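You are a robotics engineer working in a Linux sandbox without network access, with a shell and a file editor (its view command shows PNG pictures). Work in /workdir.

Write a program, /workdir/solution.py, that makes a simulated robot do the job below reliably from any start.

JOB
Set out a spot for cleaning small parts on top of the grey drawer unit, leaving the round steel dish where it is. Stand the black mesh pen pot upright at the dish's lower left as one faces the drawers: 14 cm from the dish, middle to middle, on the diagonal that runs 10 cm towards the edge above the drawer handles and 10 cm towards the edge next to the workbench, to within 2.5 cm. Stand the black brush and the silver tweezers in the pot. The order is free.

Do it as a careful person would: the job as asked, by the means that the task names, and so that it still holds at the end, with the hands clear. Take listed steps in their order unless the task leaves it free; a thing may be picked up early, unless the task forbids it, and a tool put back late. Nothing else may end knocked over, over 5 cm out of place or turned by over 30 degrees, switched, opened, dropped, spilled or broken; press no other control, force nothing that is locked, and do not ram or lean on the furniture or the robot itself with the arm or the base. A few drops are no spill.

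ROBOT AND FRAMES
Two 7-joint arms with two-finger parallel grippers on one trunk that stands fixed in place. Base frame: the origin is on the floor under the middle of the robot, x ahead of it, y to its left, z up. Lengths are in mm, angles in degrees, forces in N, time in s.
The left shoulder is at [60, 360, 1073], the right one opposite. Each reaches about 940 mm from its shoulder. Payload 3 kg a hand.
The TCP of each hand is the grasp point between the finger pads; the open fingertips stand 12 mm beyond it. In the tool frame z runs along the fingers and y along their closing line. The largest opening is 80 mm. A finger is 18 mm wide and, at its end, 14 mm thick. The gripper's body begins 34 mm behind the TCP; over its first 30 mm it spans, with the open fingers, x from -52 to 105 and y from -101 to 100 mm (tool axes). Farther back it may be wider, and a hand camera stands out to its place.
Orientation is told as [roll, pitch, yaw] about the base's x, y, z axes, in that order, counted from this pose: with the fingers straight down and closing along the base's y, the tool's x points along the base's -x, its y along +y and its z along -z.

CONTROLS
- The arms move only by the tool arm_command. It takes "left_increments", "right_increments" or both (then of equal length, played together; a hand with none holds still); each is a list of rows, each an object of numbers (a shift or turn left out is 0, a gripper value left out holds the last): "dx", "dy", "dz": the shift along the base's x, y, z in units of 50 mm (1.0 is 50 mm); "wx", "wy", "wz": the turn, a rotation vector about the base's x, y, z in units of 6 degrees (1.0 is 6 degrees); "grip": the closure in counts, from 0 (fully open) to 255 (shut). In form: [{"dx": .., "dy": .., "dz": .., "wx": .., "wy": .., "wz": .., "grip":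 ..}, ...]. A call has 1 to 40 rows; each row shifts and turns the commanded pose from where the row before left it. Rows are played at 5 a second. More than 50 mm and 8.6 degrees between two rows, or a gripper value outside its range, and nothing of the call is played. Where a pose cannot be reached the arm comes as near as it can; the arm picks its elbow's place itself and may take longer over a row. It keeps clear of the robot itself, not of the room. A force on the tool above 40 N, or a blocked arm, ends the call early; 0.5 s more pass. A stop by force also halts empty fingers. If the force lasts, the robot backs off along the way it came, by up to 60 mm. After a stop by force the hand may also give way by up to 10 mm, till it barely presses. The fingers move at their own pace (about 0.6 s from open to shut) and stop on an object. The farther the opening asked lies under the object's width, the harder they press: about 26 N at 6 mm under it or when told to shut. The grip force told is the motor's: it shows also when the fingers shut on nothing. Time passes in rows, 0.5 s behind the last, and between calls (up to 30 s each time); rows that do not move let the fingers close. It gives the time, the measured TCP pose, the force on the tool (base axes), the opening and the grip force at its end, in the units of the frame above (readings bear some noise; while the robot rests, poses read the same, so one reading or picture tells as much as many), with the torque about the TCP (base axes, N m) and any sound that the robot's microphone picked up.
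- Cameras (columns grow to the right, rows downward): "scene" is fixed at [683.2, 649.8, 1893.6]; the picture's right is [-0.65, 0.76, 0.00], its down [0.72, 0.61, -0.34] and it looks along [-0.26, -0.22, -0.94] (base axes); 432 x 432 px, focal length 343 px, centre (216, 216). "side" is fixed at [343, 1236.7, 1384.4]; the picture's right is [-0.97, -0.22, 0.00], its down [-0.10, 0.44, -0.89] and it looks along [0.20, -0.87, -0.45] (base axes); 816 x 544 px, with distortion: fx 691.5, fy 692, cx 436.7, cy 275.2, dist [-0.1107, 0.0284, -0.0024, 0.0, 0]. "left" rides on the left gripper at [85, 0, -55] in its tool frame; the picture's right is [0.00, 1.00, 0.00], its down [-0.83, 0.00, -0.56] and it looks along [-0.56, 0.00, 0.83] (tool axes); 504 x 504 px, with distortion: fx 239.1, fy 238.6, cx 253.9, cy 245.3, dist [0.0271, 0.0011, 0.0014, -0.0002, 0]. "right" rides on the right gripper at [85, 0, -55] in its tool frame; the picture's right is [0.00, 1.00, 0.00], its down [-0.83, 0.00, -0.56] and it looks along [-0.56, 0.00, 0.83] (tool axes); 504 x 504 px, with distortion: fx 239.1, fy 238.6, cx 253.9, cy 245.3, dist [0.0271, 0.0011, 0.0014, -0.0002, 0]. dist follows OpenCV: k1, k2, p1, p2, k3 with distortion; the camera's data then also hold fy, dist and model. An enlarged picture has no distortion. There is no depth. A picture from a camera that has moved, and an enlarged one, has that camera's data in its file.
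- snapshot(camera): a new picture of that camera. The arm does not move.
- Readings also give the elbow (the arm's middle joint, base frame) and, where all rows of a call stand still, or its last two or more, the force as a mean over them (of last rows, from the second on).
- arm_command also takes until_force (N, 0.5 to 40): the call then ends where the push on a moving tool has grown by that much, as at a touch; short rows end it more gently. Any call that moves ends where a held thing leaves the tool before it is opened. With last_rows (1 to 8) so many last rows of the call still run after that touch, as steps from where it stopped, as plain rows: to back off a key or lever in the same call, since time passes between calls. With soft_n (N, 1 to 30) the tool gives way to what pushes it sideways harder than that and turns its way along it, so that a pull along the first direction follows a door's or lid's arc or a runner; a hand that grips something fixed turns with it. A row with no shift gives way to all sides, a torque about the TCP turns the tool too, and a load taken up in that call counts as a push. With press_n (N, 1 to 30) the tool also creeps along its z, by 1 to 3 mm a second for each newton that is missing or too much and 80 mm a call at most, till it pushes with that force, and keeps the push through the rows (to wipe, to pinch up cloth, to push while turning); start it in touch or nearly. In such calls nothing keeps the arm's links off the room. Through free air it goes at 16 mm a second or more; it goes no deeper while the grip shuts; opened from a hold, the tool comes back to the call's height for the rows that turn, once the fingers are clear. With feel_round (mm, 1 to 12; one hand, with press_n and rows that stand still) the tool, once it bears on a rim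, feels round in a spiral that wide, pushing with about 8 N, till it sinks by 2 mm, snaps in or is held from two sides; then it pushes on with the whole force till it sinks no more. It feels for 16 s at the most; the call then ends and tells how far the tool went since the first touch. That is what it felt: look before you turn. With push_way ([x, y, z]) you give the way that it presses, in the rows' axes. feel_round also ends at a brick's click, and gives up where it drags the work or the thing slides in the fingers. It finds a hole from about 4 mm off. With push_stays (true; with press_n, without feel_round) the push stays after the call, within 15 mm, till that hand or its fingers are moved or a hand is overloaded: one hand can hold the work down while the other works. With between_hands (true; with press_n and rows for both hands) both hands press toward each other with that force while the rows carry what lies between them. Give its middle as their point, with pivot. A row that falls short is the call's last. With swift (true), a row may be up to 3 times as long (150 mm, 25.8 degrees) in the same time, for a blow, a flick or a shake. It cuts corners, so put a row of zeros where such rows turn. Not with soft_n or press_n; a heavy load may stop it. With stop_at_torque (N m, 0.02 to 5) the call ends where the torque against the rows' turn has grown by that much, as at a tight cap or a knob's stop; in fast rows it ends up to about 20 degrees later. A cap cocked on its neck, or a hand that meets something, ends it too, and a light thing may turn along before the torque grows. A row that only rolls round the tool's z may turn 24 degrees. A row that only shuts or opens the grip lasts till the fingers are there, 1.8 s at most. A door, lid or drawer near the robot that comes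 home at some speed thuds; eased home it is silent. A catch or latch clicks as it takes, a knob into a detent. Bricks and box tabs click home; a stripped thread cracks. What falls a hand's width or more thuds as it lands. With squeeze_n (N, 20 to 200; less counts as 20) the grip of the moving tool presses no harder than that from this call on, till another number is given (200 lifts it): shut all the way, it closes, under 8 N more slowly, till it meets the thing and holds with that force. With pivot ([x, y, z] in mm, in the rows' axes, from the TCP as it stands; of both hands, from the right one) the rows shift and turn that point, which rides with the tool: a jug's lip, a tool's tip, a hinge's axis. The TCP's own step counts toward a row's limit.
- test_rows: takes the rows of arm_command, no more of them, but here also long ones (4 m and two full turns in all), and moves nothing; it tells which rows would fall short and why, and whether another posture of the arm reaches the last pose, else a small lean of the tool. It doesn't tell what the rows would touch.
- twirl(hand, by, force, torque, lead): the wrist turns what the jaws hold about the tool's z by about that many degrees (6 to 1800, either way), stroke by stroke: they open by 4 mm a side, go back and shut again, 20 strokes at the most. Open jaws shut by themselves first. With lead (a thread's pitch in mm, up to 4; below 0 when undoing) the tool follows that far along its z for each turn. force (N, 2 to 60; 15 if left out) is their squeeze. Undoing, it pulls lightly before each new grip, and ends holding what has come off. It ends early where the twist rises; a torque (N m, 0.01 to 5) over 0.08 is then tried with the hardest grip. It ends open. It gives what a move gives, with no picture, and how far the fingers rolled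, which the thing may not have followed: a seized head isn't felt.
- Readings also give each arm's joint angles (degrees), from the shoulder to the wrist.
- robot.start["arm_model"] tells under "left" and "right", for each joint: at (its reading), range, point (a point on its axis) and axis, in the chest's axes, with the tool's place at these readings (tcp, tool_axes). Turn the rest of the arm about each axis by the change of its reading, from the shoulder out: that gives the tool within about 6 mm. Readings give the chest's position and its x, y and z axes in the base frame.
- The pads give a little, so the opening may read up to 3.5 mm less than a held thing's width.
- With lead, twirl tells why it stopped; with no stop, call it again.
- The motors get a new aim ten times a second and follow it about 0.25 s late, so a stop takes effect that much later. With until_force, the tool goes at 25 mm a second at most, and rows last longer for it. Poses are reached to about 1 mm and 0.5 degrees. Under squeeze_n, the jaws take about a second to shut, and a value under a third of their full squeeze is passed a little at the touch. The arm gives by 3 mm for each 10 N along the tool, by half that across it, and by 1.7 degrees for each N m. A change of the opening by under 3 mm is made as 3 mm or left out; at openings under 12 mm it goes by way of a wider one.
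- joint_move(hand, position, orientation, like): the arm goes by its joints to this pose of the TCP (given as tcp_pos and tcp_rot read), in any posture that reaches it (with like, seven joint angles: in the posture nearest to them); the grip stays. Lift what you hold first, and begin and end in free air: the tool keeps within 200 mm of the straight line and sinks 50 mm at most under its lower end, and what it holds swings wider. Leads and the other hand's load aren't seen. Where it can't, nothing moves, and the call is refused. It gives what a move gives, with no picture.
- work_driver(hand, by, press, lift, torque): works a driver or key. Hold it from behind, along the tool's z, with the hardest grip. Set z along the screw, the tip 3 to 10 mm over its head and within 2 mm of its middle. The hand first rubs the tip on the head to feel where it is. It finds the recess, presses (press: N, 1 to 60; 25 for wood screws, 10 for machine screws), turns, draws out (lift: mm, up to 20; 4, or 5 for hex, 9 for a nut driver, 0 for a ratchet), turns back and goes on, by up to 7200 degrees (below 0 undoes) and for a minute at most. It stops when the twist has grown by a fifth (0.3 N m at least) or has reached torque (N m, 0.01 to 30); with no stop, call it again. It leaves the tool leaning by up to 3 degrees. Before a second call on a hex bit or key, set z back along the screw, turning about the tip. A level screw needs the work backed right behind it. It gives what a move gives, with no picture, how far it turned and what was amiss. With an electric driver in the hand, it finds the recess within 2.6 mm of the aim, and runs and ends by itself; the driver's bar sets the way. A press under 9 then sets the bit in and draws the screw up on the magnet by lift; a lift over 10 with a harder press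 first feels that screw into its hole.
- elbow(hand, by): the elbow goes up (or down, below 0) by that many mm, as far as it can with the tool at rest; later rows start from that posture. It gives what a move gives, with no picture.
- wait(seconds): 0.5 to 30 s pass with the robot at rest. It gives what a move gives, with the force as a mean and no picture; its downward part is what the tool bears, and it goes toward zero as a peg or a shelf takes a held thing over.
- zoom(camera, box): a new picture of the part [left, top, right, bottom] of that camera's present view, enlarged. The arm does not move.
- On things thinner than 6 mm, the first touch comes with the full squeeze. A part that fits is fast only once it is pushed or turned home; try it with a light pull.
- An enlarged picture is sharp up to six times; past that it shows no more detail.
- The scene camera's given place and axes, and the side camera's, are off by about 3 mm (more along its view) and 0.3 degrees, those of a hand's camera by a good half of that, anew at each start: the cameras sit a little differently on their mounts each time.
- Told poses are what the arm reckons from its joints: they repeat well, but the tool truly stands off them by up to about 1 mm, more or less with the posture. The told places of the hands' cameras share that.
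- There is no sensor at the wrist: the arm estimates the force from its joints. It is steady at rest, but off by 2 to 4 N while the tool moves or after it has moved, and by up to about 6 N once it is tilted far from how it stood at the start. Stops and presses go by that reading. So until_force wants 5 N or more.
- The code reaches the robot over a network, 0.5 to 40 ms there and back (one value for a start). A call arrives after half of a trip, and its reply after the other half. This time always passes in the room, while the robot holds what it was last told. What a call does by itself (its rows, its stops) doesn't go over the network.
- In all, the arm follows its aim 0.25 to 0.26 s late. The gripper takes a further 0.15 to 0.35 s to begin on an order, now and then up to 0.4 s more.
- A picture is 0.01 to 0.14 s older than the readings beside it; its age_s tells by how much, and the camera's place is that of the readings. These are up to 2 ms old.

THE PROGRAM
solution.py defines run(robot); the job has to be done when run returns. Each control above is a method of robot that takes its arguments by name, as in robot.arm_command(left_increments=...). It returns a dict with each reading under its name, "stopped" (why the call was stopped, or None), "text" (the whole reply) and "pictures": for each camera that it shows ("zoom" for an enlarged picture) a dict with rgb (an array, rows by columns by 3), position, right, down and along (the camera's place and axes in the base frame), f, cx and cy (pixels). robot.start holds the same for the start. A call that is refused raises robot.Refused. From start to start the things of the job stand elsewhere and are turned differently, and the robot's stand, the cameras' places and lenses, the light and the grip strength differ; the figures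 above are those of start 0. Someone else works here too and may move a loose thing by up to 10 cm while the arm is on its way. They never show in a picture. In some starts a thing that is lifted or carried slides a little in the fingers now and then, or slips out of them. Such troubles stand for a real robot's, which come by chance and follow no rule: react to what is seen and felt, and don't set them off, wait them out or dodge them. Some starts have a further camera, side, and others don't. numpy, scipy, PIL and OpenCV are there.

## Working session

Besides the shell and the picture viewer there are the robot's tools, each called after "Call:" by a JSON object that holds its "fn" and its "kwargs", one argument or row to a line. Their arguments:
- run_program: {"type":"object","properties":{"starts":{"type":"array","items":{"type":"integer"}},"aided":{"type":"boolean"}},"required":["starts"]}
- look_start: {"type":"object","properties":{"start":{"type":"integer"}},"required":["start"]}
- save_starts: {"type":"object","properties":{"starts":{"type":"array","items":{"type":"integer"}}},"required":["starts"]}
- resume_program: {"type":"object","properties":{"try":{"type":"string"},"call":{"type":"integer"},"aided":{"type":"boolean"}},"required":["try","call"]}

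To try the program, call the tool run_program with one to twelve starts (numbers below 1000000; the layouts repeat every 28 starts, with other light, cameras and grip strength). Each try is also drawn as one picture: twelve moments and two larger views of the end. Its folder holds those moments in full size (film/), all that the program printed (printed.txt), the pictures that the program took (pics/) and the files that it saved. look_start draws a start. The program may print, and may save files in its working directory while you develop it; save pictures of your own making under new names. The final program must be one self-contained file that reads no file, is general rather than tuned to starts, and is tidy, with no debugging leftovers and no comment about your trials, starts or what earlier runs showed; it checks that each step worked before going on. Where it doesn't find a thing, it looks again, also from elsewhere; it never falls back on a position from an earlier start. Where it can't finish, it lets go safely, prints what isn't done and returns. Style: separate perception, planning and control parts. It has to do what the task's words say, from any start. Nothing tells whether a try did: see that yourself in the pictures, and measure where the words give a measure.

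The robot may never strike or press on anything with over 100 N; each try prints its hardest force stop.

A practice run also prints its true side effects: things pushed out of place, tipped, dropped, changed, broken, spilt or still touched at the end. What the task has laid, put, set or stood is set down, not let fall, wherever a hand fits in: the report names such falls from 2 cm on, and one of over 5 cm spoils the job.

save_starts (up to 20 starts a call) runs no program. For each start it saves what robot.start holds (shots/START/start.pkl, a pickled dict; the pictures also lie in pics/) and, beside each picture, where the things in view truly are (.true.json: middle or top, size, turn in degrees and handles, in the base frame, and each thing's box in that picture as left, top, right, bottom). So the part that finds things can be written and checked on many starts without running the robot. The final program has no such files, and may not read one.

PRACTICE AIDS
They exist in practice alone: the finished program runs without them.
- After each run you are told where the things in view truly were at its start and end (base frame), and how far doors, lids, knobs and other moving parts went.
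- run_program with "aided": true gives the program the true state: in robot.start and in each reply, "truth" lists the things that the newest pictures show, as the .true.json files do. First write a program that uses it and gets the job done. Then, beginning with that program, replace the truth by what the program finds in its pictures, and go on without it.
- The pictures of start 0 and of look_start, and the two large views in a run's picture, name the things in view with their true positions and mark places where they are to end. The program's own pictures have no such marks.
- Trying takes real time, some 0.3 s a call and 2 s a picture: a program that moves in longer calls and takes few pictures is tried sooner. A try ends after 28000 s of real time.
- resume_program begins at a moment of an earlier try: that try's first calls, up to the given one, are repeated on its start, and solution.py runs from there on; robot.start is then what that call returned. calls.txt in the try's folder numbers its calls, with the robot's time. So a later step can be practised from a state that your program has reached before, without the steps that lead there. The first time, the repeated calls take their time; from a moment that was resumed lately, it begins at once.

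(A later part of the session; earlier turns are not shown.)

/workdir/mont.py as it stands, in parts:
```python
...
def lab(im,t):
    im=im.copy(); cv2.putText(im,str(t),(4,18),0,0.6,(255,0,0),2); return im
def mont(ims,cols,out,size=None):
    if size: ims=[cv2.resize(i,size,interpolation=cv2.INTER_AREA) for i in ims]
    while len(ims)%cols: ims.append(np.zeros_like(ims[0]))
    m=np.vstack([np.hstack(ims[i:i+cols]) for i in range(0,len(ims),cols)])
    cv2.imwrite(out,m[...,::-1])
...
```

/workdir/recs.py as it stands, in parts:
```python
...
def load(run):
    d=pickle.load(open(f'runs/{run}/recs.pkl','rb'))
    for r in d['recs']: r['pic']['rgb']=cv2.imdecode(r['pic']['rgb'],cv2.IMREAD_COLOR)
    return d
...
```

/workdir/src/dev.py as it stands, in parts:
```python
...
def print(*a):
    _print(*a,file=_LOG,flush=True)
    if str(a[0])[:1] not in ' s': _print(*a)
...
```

```bash
cd /workdir && cat recs.py mm.py mont.py t2.py t3.py fake.py; ls runs; ls shots/3 shots/3/pics; cat shots/3/pics/*scene.true.json | head -80
```

```text
import pickle,cv2,numpy as np,sys
def load(run):
    d=pickle.load(open(f'runs/{run}/recs.pkl','rb'))
    for r in d['recs']: r['pic']['rgb']=cv2.imdecode(r['pic']['rgb'],cv2.IMREAD_COLOR)
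    return d
if __name__=='__main__':
    from mont import mont,lab
    d=load(sys.argv[1]); idx=[i for i,r in enumerate(d['recs']) if r['cam']!='scene' or (r['zoom'] and i>6)]
    mont([lab(cv2.resize(d['recs'][i]['pic']['rgb'],(320,320),interpolation=cv2.INTER_AREA),i) for i in idx][:24],6,'view/a.png')
import sys,cv2,numpy as np
# usage: mm.py out cols w h files...
out,cols,w,h=sys.argv[1],int(sys.argv[2]),int(sys.argv[3]),int(sys.argv[4])
ims=[]
for f in sys.argv[5:]:
    i=cv2.imread(f); s=min(w/i.shape[1],h/i.shape[0]); i=cv2.resize(i,None,fx=s,fy=s,interpolation=cv2.INTER_AREA if s<1 else cv2.INTER_CUBIC)
    c=np.zeros((h,w,3),np.uint8); c[:i.shape[0],:i.shape[1]]=i[:h,:w]
    cv2.putText(c,f.split('/')[-1][:-4],(4,16),0,0.5,(0,0,255),1); ims.append(c)
while len(ims)%cols: ims.append(np.zeros_like(ims[0]))
cv2.imwrite(out,np.vstack([np.hstack(ims[i:i+cols]) for i in range(0,len(ims),cols)]))
import pickle,sys,cv2,numpy as np
def lab(im,t):
    im=im.copy(); cv2.putText(im,str(t),(4,18),0,0.6,(255,0,0),2); return im
def mont(ims,cols,out,size=None):
    if size: ims=[cv2.resize(i,size,interpolation=cv2.INTER_AREA) for i in ims]
    while len(ims)%cols: ims.append(np.zeros_like(ims[0]))
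    m=np.vstack([np.hstack(ims[i:i+cols]) for i in range(0,len(ims),cols)])
    cv2.imwrite(out,m[...,::-1])
if __name__=='__main__':
    S={s:pickle.load(open(f'shots/{s}/start.pkl','rb')) for s in range(20)}
    mont([lab(S[s]['pictures']['scene']['rgb'],s) for s in range(0,12)],4,'view/scene_a.png',(432,432))
    mont([lab(S[s]['pictures']['scene']['rgb'],s) for s in range(12,20)],4,'view/scene_b.png',(432,432))
    mont([lab(S[s]['pictures']['side']['rgb'],s) for s in range(0,20)],4,'view/side.png',(480,320))
    mont([lab(S[s]['pictures'][c]['rgb'],f'{s}{c}') for s in range(1,7) for c in('right','left')],4,'view/hand_a.png',(504,504))
    for s in S: print(s,{c:(p['rgb'].shape,p['f'],np.round(p['position']).tolist()) for c,p in S[s]['pictures'].items() if c in('side','left')})
import cv2,json,numpy as np,glob,pickle
from mont import mont,lab
def project(p,X):
    d=X-p['position'];w=d@p['along'];w=np.where(w>1,w,np.nan)
    x=d@p['right']/w;y=d@p['down']/w
    if 'dist' in p:
        k1,k2,p1,p2,k3=p['dist'];r=x*x+y*y;g=1+r*(k1+r*(k2+r*k3))
        x,y=x*g+2*p1*x*y+p2*(r+2*x*x),y*g+p1*(r+2*y*y)+2*p2*x*y
    return p['cx']+p['f']*x,p['cy']+p.get('fy',p['f'])*y
ims=[]
for s,c in((0,'left'),(0,'scene'),(1,'scene'),(1,'right'),(11,'scene'),(4,'right')):
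    st=pickle.load(open(f'shots/{s}/start.pkl','rb'))
    u=[t for t in json.load(open(f'shots/{s}/pics/000_scene.true.json'))['things'] if t['name'].startswith('top of')][0]
    a=np.radians(u['yaw']);F=np.array([np.cos(a),np.sin(a),0]);L=np.array([F[1],-F[0],0])
    f,l=np.meshgrid(np.arange(-400,400,1.25),np.arange(400,-400,-1.25),indexing='ij')
    X=np.array(u['top'])+f[...,None]*F+l[...,None]*L
    U,V=project(st['pictures'][c],X)
    im=cv2.remap(st['pictures'][c]['rgb'],np.nan_to_num(U-.5,nan=-9).astype('f4'),np.nan_to_num(V-.5,nan=-9).astype('f4'),cv2.INTER_CUBIC)
    cv2.rectangle(im,(128,96),(512,544),(255,0,0),1)
    ims.append(lab(im,f'{s}{c}'))
mont(ims,3,'view/a.png')
import re,glob,numpy as np,solution as S,fake
def trace(arm,path,shift,turn,rounds=3):
    P=S.subdivide(np.vstack([arm.pose,path]),shift,turn);q=arm.joints[None];ms=[];qs=[]
    for p in P:
        q,m,_=arm.chain.follow(q,p[None,:3],S.tool_axes(p)[None],rounds);ms.append(m[0]);qs.append(q[0])
    return np.array(qs),np.array(ms)
for n,pose,q in((2,[665.9,-31.2,970.4,104.7,-0.1,-55.2],[-29,50,58,99,20,49,-101]),(9,[434.3,-161.6,878.5,89.8,11.8,-0.3],[-40,10,65,145,-5,42,-60])):
    j=S.Job(fake.Fake(n));w=j.world=j.eyes.first_look();arms=j.body.arms();w.pot=w.goal;w.lying={}
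    arms['right']=a=S.ArmState(arms['right'].chain,np.array(pose),np.array(q,float),25)
    arms['left']=S.ArmState(arms['left'].chain,S.PARK['left'],np.array([0,-54,-3,147,-2,87,-1.]),25)
    P=S.Planner(w,arms);i,r=P.routes('right',[S.PARK['right']],S.TRAVEL_Z)
    for x in r[:2]:
        qs,ms=trace(a,x[1:],70,18);print(n,ms.max().round(1),qs[-1].round(),qs.min(0).round(),qs.max(0).round(),P.route_cost(x,25,S.NO_LOAD,()))
# offline stand-in: kinematics only
import pickle,json,glob,sys,time,numpy as np
import solution as S
from scipy.spatial.transform import Rotation as Rot
class Fake:
    class Refused(Exception):pass
    def __init__(s,n):
        s.start=pickle.load(open(f'shots/{n}/start.pkl','rb'));th={}
        for f in glob.glob(f'shots/{n}/pics/*.true.json'):
            for t in json.load(open(f))['things']: th[t['name']]=t
        th.setdefault('steel parts dish',dict(name='steel parts dish',centre=[660.,-130,815]))
        s.start['truth']=list(th.values())
if __name__=='__main__':
  for n in map(int,sys.argv[1:]):
    r=Fake(n);j=S.Job(r);w=j.world=j.eyes.first_look();arms=j.body.arms();t0=time.time();o=f'{n}:'
    def go(arm,path):
        P=S.subdivide(np.vstack([arm.pose,path]),40,8);q=arm.joints[None]
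        for p in P:q,_,_=arm.chain.follow(q,p[None,:3],S.tool_axes(p)[None])
        p=P[-1].copy();p[3]=S.wrap(p[3]);return S.ArmState(arm.chain,p,q[0],36.)
    for side in S.SIDES:
        p=S.Planner(w,arms).park(side); o+=f' park {p[0].cost:.1f}' if p else ' NOPARK'
        if p: arms[side]=go(arms[side],p[0].route)
    ps,op=S.Planner(w,arms).pot_pick(w.goal);p=ps[0];a=dict(arms);a[p.side]=go(a[p.side],np.vstack([p.route,p.work]))
    c=S.Planner(w,a).pot_carry(p.side,S.pot_load(a[p.side].pose,w.pot),w.goal);o+=f' | pot {p.side[0]} {p.cost:.1f} carry '+(f'{c[0].cost:.1f}' if c else 'NONE')
    w.pot=w.goal
    for k in S.KINDS:
        st=w.lying[k];ps,op=S.Planner(w,arms).head_pick(st);o+=f' | {k.name} '
        if ps and ps[0].cost<3.5:
            p=ps[0];o+=f'{p.side[0]} {p.cost:.1f} p{op[p.choice][1]:.0f}';a=dict(arms);g=p.work[-1];a[p.side]=go(a[p.side],np.vstack([p.route,p.work,S.shifted(g,S.UP*30)]));del w.lying[k]
            c=S.Planner(w,a).insertions(p.side,k,S.stick_load(g,st));o+=' ins '+(f'{c[0].cost:.1f}' if c else 'NONE')
            if c:
                f=-S.direction(c[0].work[-1][3])*32;w.potted[k]=S.Stick(k,S.at_height(-f*1.3,906),S.at_height(f,807))
        else:
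            o+=f'({ps[0].cost:.1f})' if ps else '(none)'
            ps,op=S.Planner(w,arms).any_pick(st)
            if not ps:o+=' NOPICK';continue
            p=ps[0];o+=f' relay {p.side[0]} {p.cost:.1f} {np.round(op[p.choice]).tolist()}';a=dict(arms);g=p.work[-1];a[p.side]=go(a[p.side],np.vstack([p.route,p.work,S.shifted(g,S.UP*30)]));del w.lying[k]
            c=S.Planner(w,a).lay_down(p.side,k,g,S.stick_load(g,st));o+=' lay '+(f'{c[0].cost:.1f}' if c else 'NONE')
    print(o,f'[{time.time()-t0:.1f}s]')
002_start0
003_start1
003_start3
003_start8
004_start0
004_start1
004_start10
004_start11
004_start12
004_start13
004_start2
004_start4
004_start5
004_start6
004_start7
004_start9
shots/3:
pics
start.pkl

shots/3/pics:
000_left.json
000_left.png
000_left.true.json
000_right.json
000_right.png
000_right.true.json
000_scene.json
000_scene.png
000_scene.true.json
000_side.json
000_side.png
000_side.true.json
{"time_s": 0.0, "things": [{"name": "pen pot", "centre": [407.0, -4.0, 849.0], "size": [80.0, 80.0, 98.0], "yaw": -140.0, "tilt": 0, "foot_top_z": [800.0, 898.0], "box": [241, 189, 272, 222]}, {"name": "top of the drawer unit", "top": [658.0, -106.0, 800.0], "size": [560.0, 480.0], "yaw": 135.0}, {"name": "antistatic brush", "centre": [650.0, 137.0, 809.0], "size": [126.0, 13.0, 19.0], "yaw": -171.0, "tilt": 0, "foot_top_z": [800.0, 819.0], "box": [169, 265, 209, 286]}, {"name": "tweezers", "centre": [328.0, -68.0, 803.0], "size": [120.0, 10.0, 6.0], "yaw": 155.0, "tilt": 0, "foot_top_z": [800.0, 806.0], "box": [254, 177, 293, 186]}, {"name": "steel parts dish", "centre": [585.0, -144.0, 815.0], "size": [130.0, 127.0, 30.0], "yaw": 135.0, "tilt": 0, "foot_top_z": [800.0, 830.0], "box": [162, 157, 206, 200]}, {"name": "extractor fan", "centre": [759.0, 372.0, 896.0],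 "moves": "turns", "axis": [0.71, -0.71, 0.0], "pivot": [759.0, 372.0, 896.0], "now": -0.0, "shut_open": [0.0, 360.0]}, {"name": "fume extractor", "centre": [757.0, 375.0, 890.0], "size": [170.0, 84.0, 180.0], "yaw": -135.0, "tilt": 0, "foot_top_z": [800.0, 980.0], "box": [138, 333, 201, 422]}, {"name": "extractor key", "centre": [693.0, 356.0, 828.0], "handles": [[693.0, 356.0, 830.0]], "moves": "slides", "axis": [0.0, 0.0, -1.0], "now": -0.0, "shut_open": [0.0, 2.0]}]}
```

```bash
cd /workdir && python mont.py >/dev/null; ls view
```

```text
a.png
b.png
hand_a.png
scene_a.png
scene_b.png
side.png
```

View /workdir/view/scene_a.png

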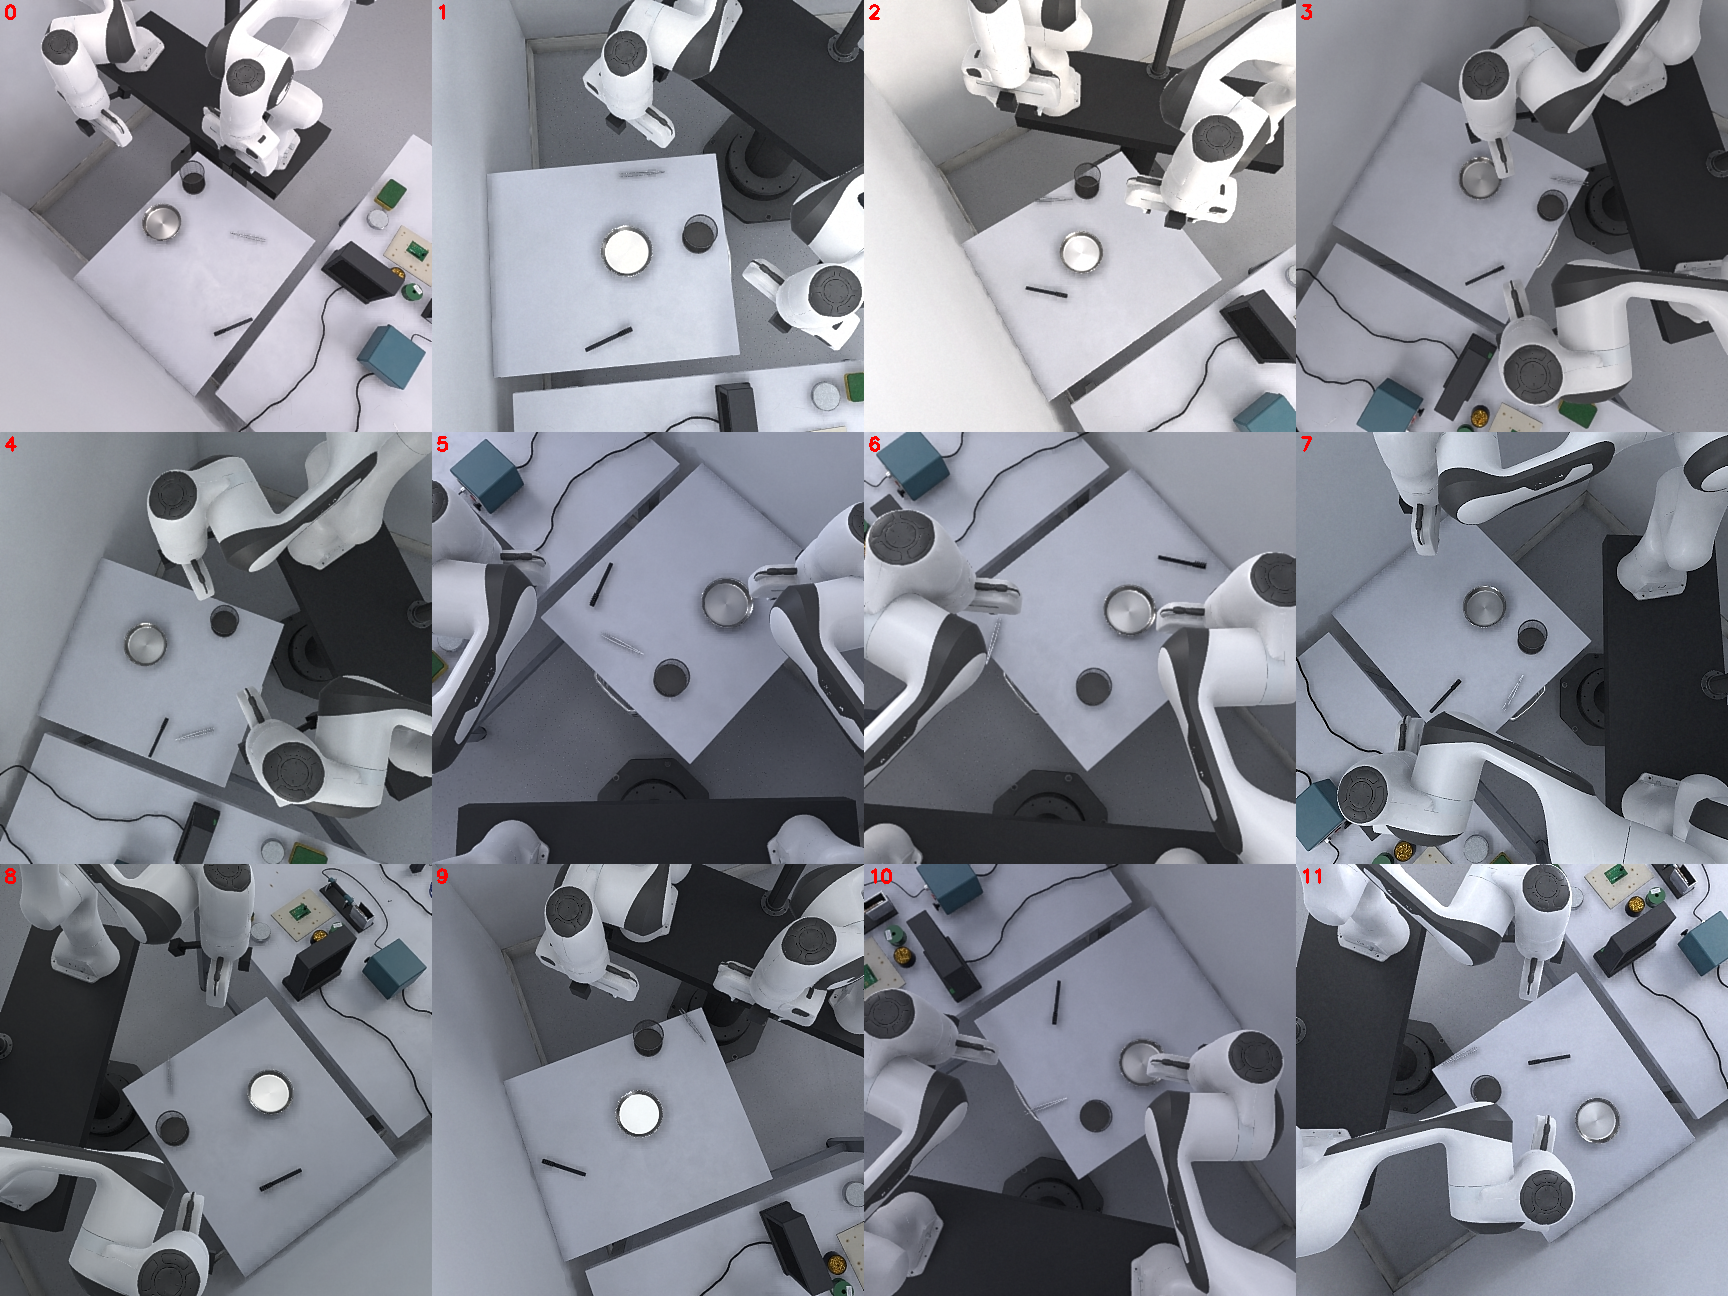

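```bash
cd /workdir && python recs.py 004_start5 && python -c "
import recs
d=recs.load('004_start5')
for i,r in enumerate(d['recs']): print(i,r['cam'],r['zoom'],[t['name'][:8] for t in r['truth']], r['pic'].get('age_s'))
print(d['recs'][0]['pic'].keys(), d['recs'][6]['pic'].keys())
"
```

```text
0 scene False ['pen pot', 'top of t', 'antistat', 'tweezers', 'sponge'] 0.043
1 scene True ['pen pot', 'top of t', 'antistat', 'tweezers', 'sponge'] 0.053
2 scene True ['pen pot', 'top of t', 'antistat', 'tweezers', 'sponge'] 0.03
3 scene True ['pen pot', 'top of t', 'antistat', 'tweezers', 'sponge'] 0.05
4 scene True ['pen pot', 'top of t', 'antistat', 'tweezers', 'sponge'] 0.05
5 right False ['pen pot', 'top of t', 'antistat', 'tweezers', 'steel pa', 'top draw', 'second d', 'sponge'] 0.037
6 right False ['pen pot', 'top of t', 'antistat', 'tweezers', 'steel pa', 'top draw', 'second d', 'sponge'] 0.036
7 right False ['pen pot', 'top of t', 'antistat', 'tweezers', 'steel pa', 'top draw', 'second d', 'fume ext', 'extracto', 'sponge'] 0.039
8 right False ['pen pot', 'top of t', 'antistat', 'tweezers', 'steel pa', 'top draw', 'second d', 'fume ext', 'sponge', 'extracto'] 0.045
9 scene False ['pen pot', 'top of t', 'antistat', 'tweezers', 'sponge'] 0.039
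10 scene True ['pen pot', 'top of t', 'antistat', 'tweezers', 'sponge'] 0.026
11 left False ['pen pot', 'top of t', 'antistat', 'tweezers', 'top draw', 'steel pa', 'second d', 'extracto', 'extracto', 'fume ext'] 0.025
12 left False ['pen pot', 'top of t', 'antistat', 'tweezers', 'top draw', 'steel pa', 'second d', 'extracto', 'fume ext', 'extracto', 'third dr'] 0.041
13 left False ['pen pot', 'top of t', 'antistat', 'tweezers', 'top draw', 'steel pa', 'second d', 'extracto', 'third dr', 'fume ext', 'extracto'] 0.026
14 left False ['pen pot', 'top of t', 'antistat', 'tweezers', 'top draw', 'steel pa', 'second d', 'extracto', 'fume ext', 'extracto', 'third dr'] 0.043
15 left False ['pen pot', 'top of t', 'antistat', 'tweezers', 'steel pa', 'top draw'] 0.021
16 left False ['pen pot', 'top of t', 'antistat', 'tweezers', 'steel pa', 'top draw'] 0.031
17 left False ['pen pot', 'top of t', 'antistat', 'tweezers', 'steel pa', 'top draw', 'second d', 'extracto', 'fume ext', 'extracto', 'fume ext'] 0.02
18 left False ['pen pot', 'top of t', 'antistat', 'tweezers', 'steel pa', 'top draw', 'extracto', 'extracto', 'second d', 'fume ext', 'fume ext'] 0.034
19 scene False ['pen pot', 'top of t', 'antistat', 'tweezers', 'sponge'] 0.042
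20 scene True ['pen pot', 'top of t', 'antistat', 'tweezers', 'sponge'] 0.028
21 right False ['pen pot', 'top of t', 'antistat', 'tweezers', 'extracto', 'fume ext', 'extracto', 'top draw', 'steel pa', 'fume ext', 'alcohol ', 'brass wo', 'second d', 'temperat', 'solderin', 'solder r'] 0.046
22 right False ['pen pot', 'top of t', 'antistat', 'tweezers', 'extracto', 'fume ext', 'extracto', 'top draw', 'steel pa', 'fume ext', 'second d', 'alcohol ', 'brass wo', 'temperat', 'solderin', 'solder r'] 0.04
23 scene False ['pen pot', 'top of t', 'antistat', 'tweezers', 'sponge'] 0.029
24 scene True ['pen pot', 'top of t', 'antistat', 'tweezers', 'sponge'] 0.039
25 right False ['pen pot', 'top of t', 'antistat', 'tweezers', 'extracto', 'extracto', 'fume ext', 'top draw', 'alcohol ', 'steel pa', 'brass wo', 'second d', 'fume ext', 'temperat', 'sponge', 'solder r'] 0.049
26 right False ['pen pot', 'top of t', 'antistat', 'tweezers', 'extracto', 'fume ext', 'extracto', 'top draw', 'alcohol ', 'second d', 'steel pa', 'brass wo', 'fume ext', 'sponge', 'temperat', 'solder r'] 0.033
27 right False ['pen pot', 'top of t', 'antistat', 'tweezers', 'extracto', 'fume ext', 'extracto', 'top draw', 'alcohol ', 'second d', 'steel pa', 'brass wo', 'fume ext', 'sponge', 'temperat', 'solder r'] 0.042
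28 right False ['pen pot', 'top of t', 'antistat', 'tweezers', 'extracto', 'fume ext', 'extracto', 'top draw', 'alcohol ', 'steel pa', 'second d', 'brass wo', 'fume ext', 'sponge', 'temperat', 'solder r'] 0.025
29 right False ['pen pot', 'top of t', 'antistat', 'tweezers', 'steel pa', 'top draw', 'extracto', 'fume ext', 'extracto', 'sponge'] 0.048
30 right False ['pen pot', 'top of t', 'antistat', 'tweezers', 'steel pa', 'top draw', 'extracto', 'fume ext', 'extracto', 'sponge'] 0.024
31 right False ['pen pot', 'top of t', 'antistat', 'tweezers', 'steel pa', 'top draw', 'second d', 'fume ext', 'extracto', 'extracto', 'fume ext', 'sponge'] 0.029
32 right False ['pen pot', 'top of t', 'antistat', 'tweezers', 'steel pa', 'top draw', 'second d', 'sponge', 'fume ext'] 0.053
33 scene False ['pen pot', 'top of t', 'antistat', 'tweezers', 'sponge'] 0.03
34 scene True ['pen pot', 'top of t', 'antistat', 'tweezers', 'sponge'] 0.04
dict_keys(['position', 'right', 'down', 'along', 'f', 'cx', 'cy', 'age_s', 'rgb']) dict_keys(['position', 'right', 'down', 'along', 'f', 'cx', 'cy', 'fy', 'dist', 'model', 'age_s', 'rgb'])
```

View /workdir/view/a.png

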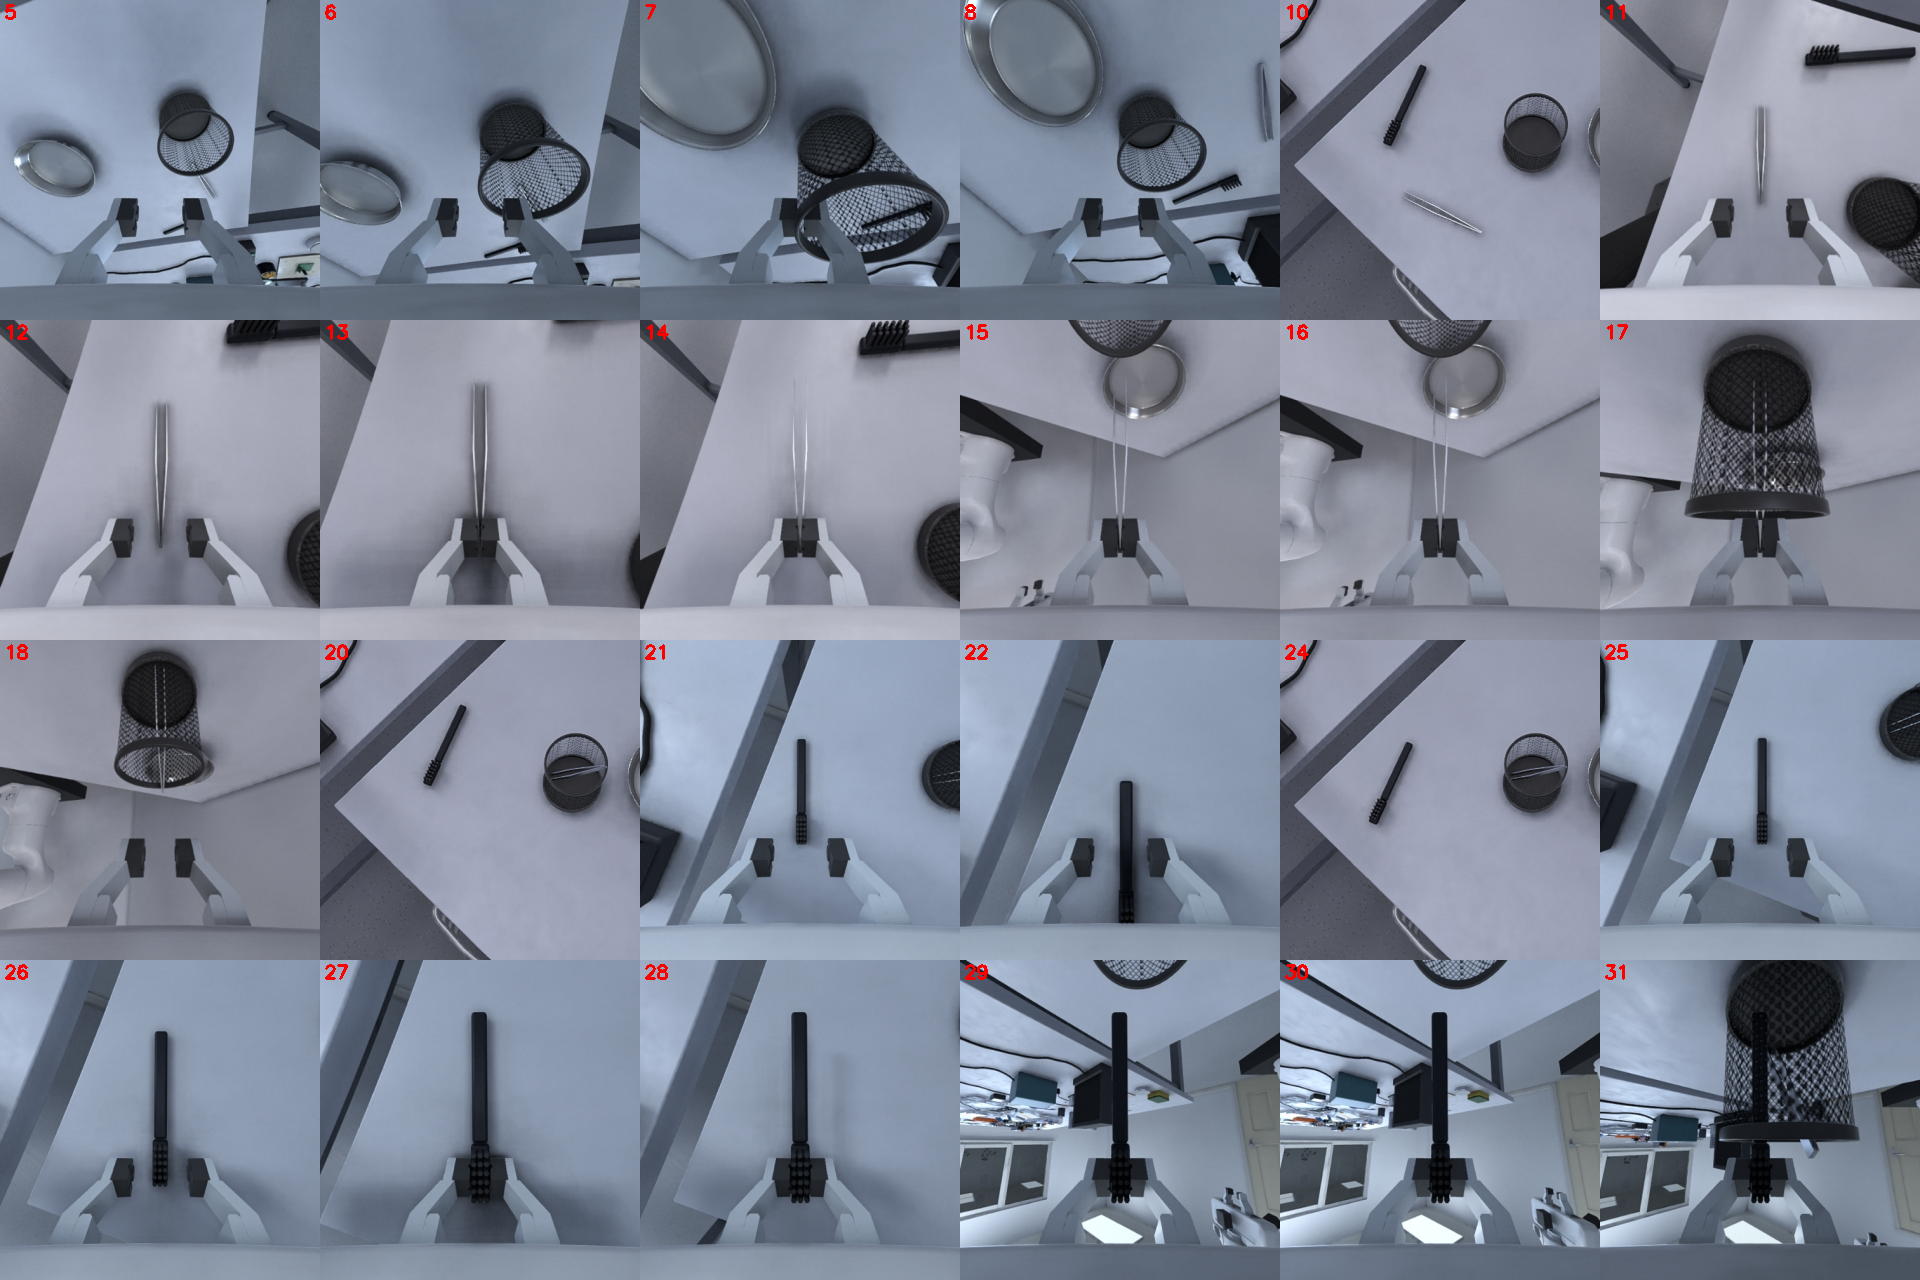

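```bash
cd /workdir && cat > data.py <<'E'
import pickle,json,glob,numpy as np,recs,functools
def project(p,X):
    d=X-p['position'];w=d@p['along'];w=np.where(w>1,w,np.nan)
    x=d@p['right']/w;y=d@p['down']/w
    if 'dist' in p:
        k1,k2,p1,p2,k3=p['dist'];r=x*x+y*y;g=1+r*(k1+r*(k2+r*k3))
        x,y=x*g+2*p1*x*y+p2*(r+2*x*x),y*g+p1*(r+2*y*y)+2*p2*x*y
    return p['cx']+p['f']*x,p['cy']+p.get('fy',p['f'])*y
def shot(n):
    s=pickle.load(open(f'shots/{n}/start.pkl','rb'));th={}
    for f in glob.glob(f'shots/{n}/pics/*.true.json'):
        for t in json.load(open(f))['things']: th[t['name']]=t
    return s,th
RUNS=['003_start1','003_start3','003_start8']+[f'004_start{n}' for n in (0,1,2,4,5,6,7,9,10,11,12,13)]
E
cat > t4.py <<'E'
import cv2,numpy as np,recs,data,sys
from mont import mont,lab
name=sys.argv[1];A=[];B=[]
for run in data.RUNS:
    try:d=recs.load(run)
    except Exception as e: print(run,e);continue
    got={}
    for i,r in enumerate(d['recs']):
        t={x['name']:x for x in r['truth']}.get(name)
        if not t or t['tilt']>2 or t['centre'][2]>812: continue
        a=np.radians(t['yaw']);F=np.array([np.cos(a),np.sin(a),0]);L=np.array([-F[1],F[0],0])
        f,l=np.meshgrid(np.arange(-80,80,.4),np.arange(-22,22,.4))
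        X=np.array([*t['centre'][:2],804.])+f[...,None]*F+l[...,None]*L
        U,V=data.project(r['pic'],X)
        if not(np.nanmin(U)>0 and np.nanmax(U)<r['pic']['rgb'].shape[1] and np.nanmin(V)>0 and np.nanmax(V)<r['pic']['rgb'].shape[0]):continue
        im=cv2.remap(r['pic']['rgb'],(U-.5).astype('f4'),(V-.5).astype('f4'),cv2.INTER_CUBIC)
        key='z' if r['zoom'] else 's' if r['cam']=='scene' else 'h'
        if key=='h':
            if np.hypot(*(r['pic']['position'][:2]-t['centre'][:2]))>60: continue
            key='h1' if 'h1' not in got else 'h2'
        got.setdefault(key,lab(im,run[9:]+key))
    A+=[got.get(k,np.zeros((110,400,3),np.uint8)) for k in('s','z','h1','h2')]
mont(A,4,'view/a.png')
E
python t4.py tweezers
```

```text
/workdir/t4.py:15: RuntimeWarning: All-NaN slice encountered
  if not(np.nanmin(U)>0 and np.nanmax(U)<r['pic']['rgb'].shape[1] and np.nanmin(V)>0 and np.nanmax(V)<r['pic']['rgb'].shape[0]):continue
```

View /workdir/view/a.png

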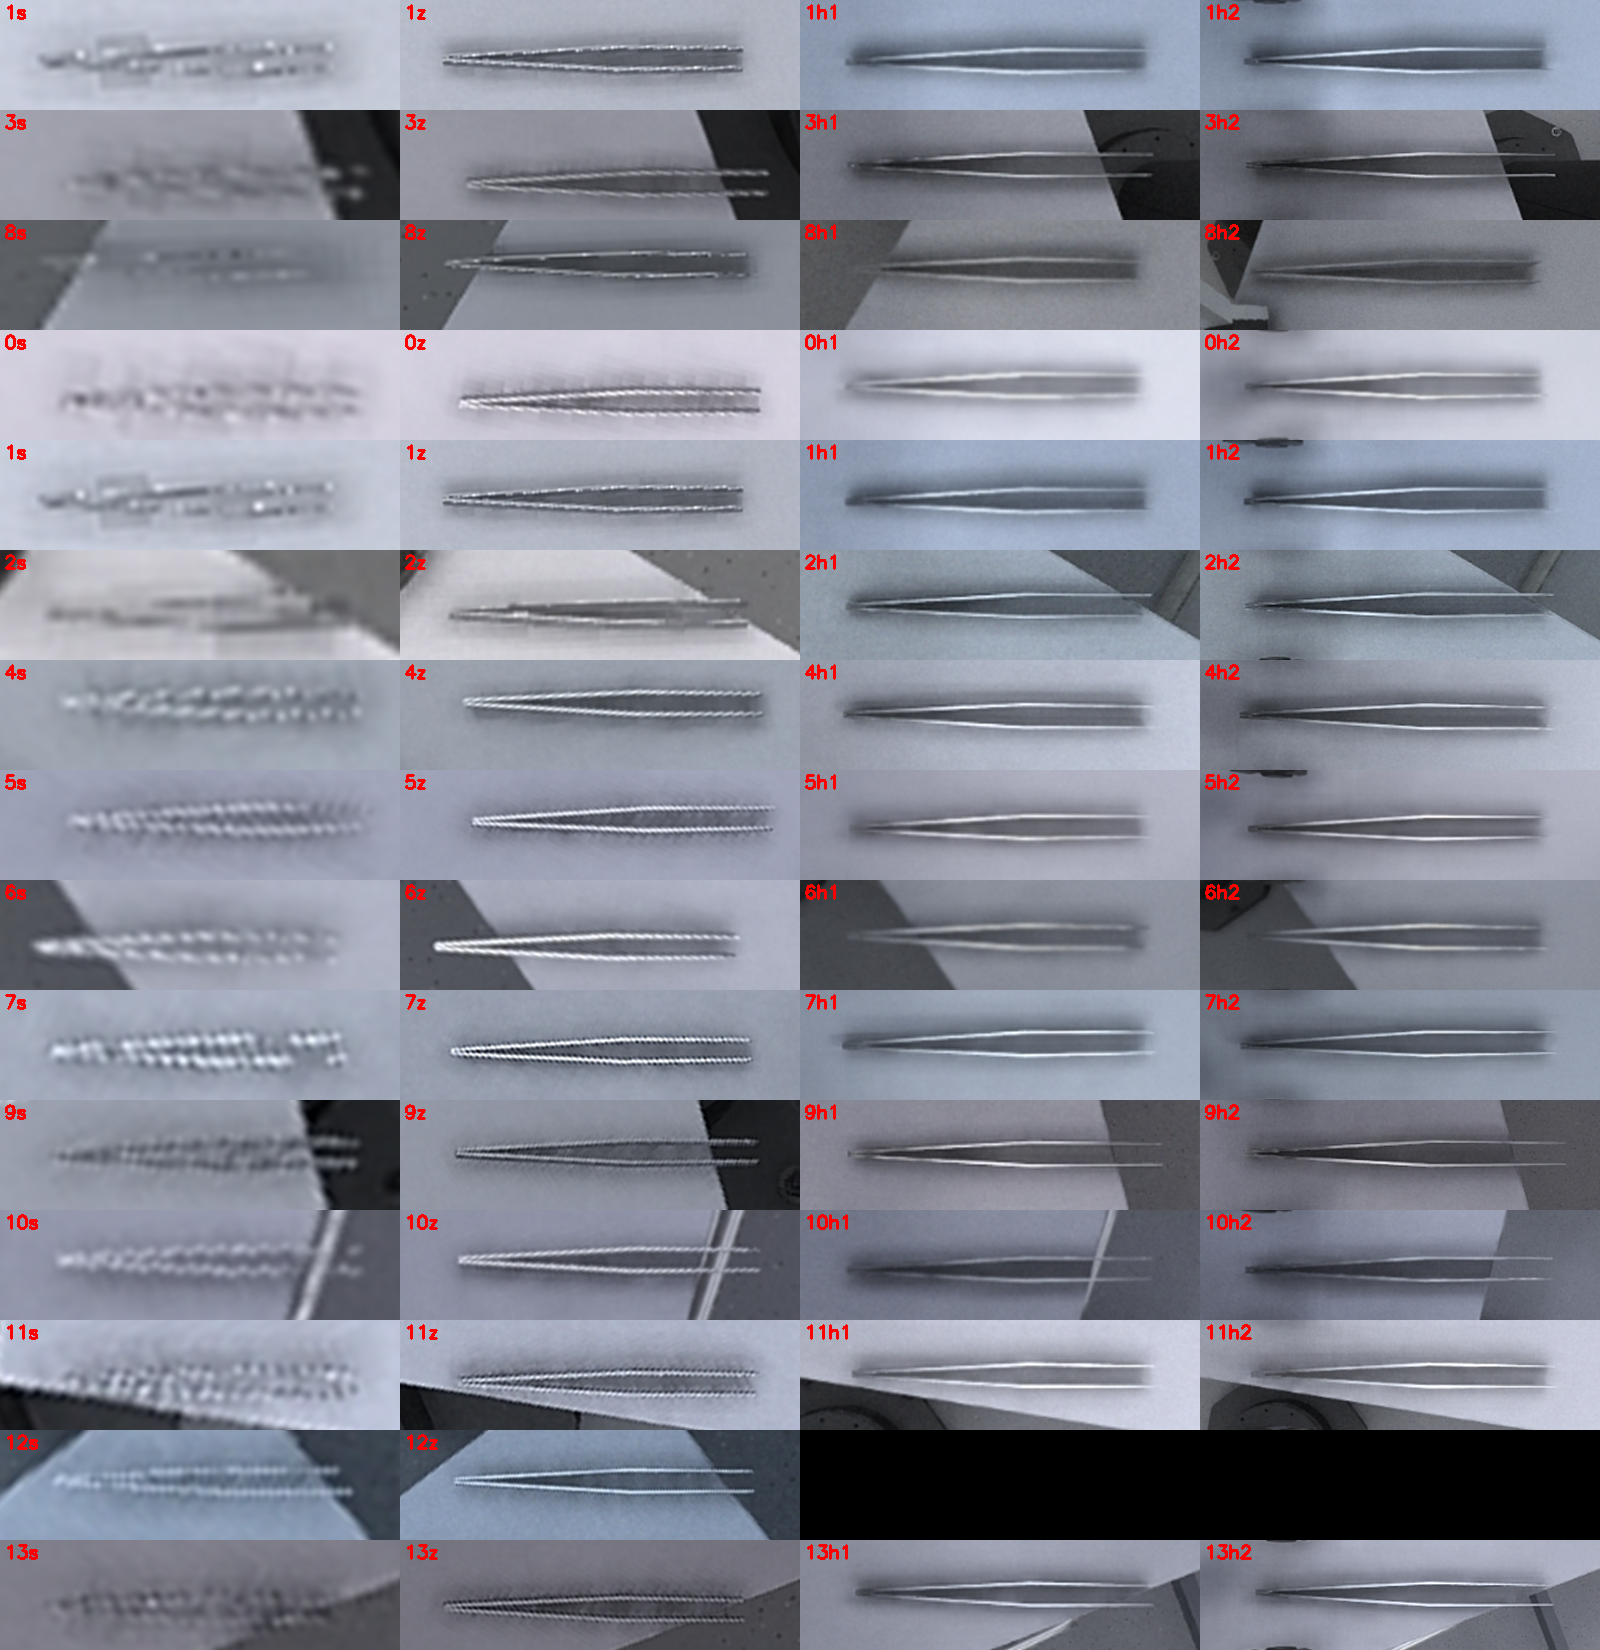

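```bash
cd /workdir && python t4.py "antistatic brush" 2>/dev/null && python -c "
import cv2;i=cv2.imread('view/a.png');i=((i/255.)**.7*255).astype('u1');cv2.imwrite('view/a.png',i[110:1430])"
```

```text
(no output)
```

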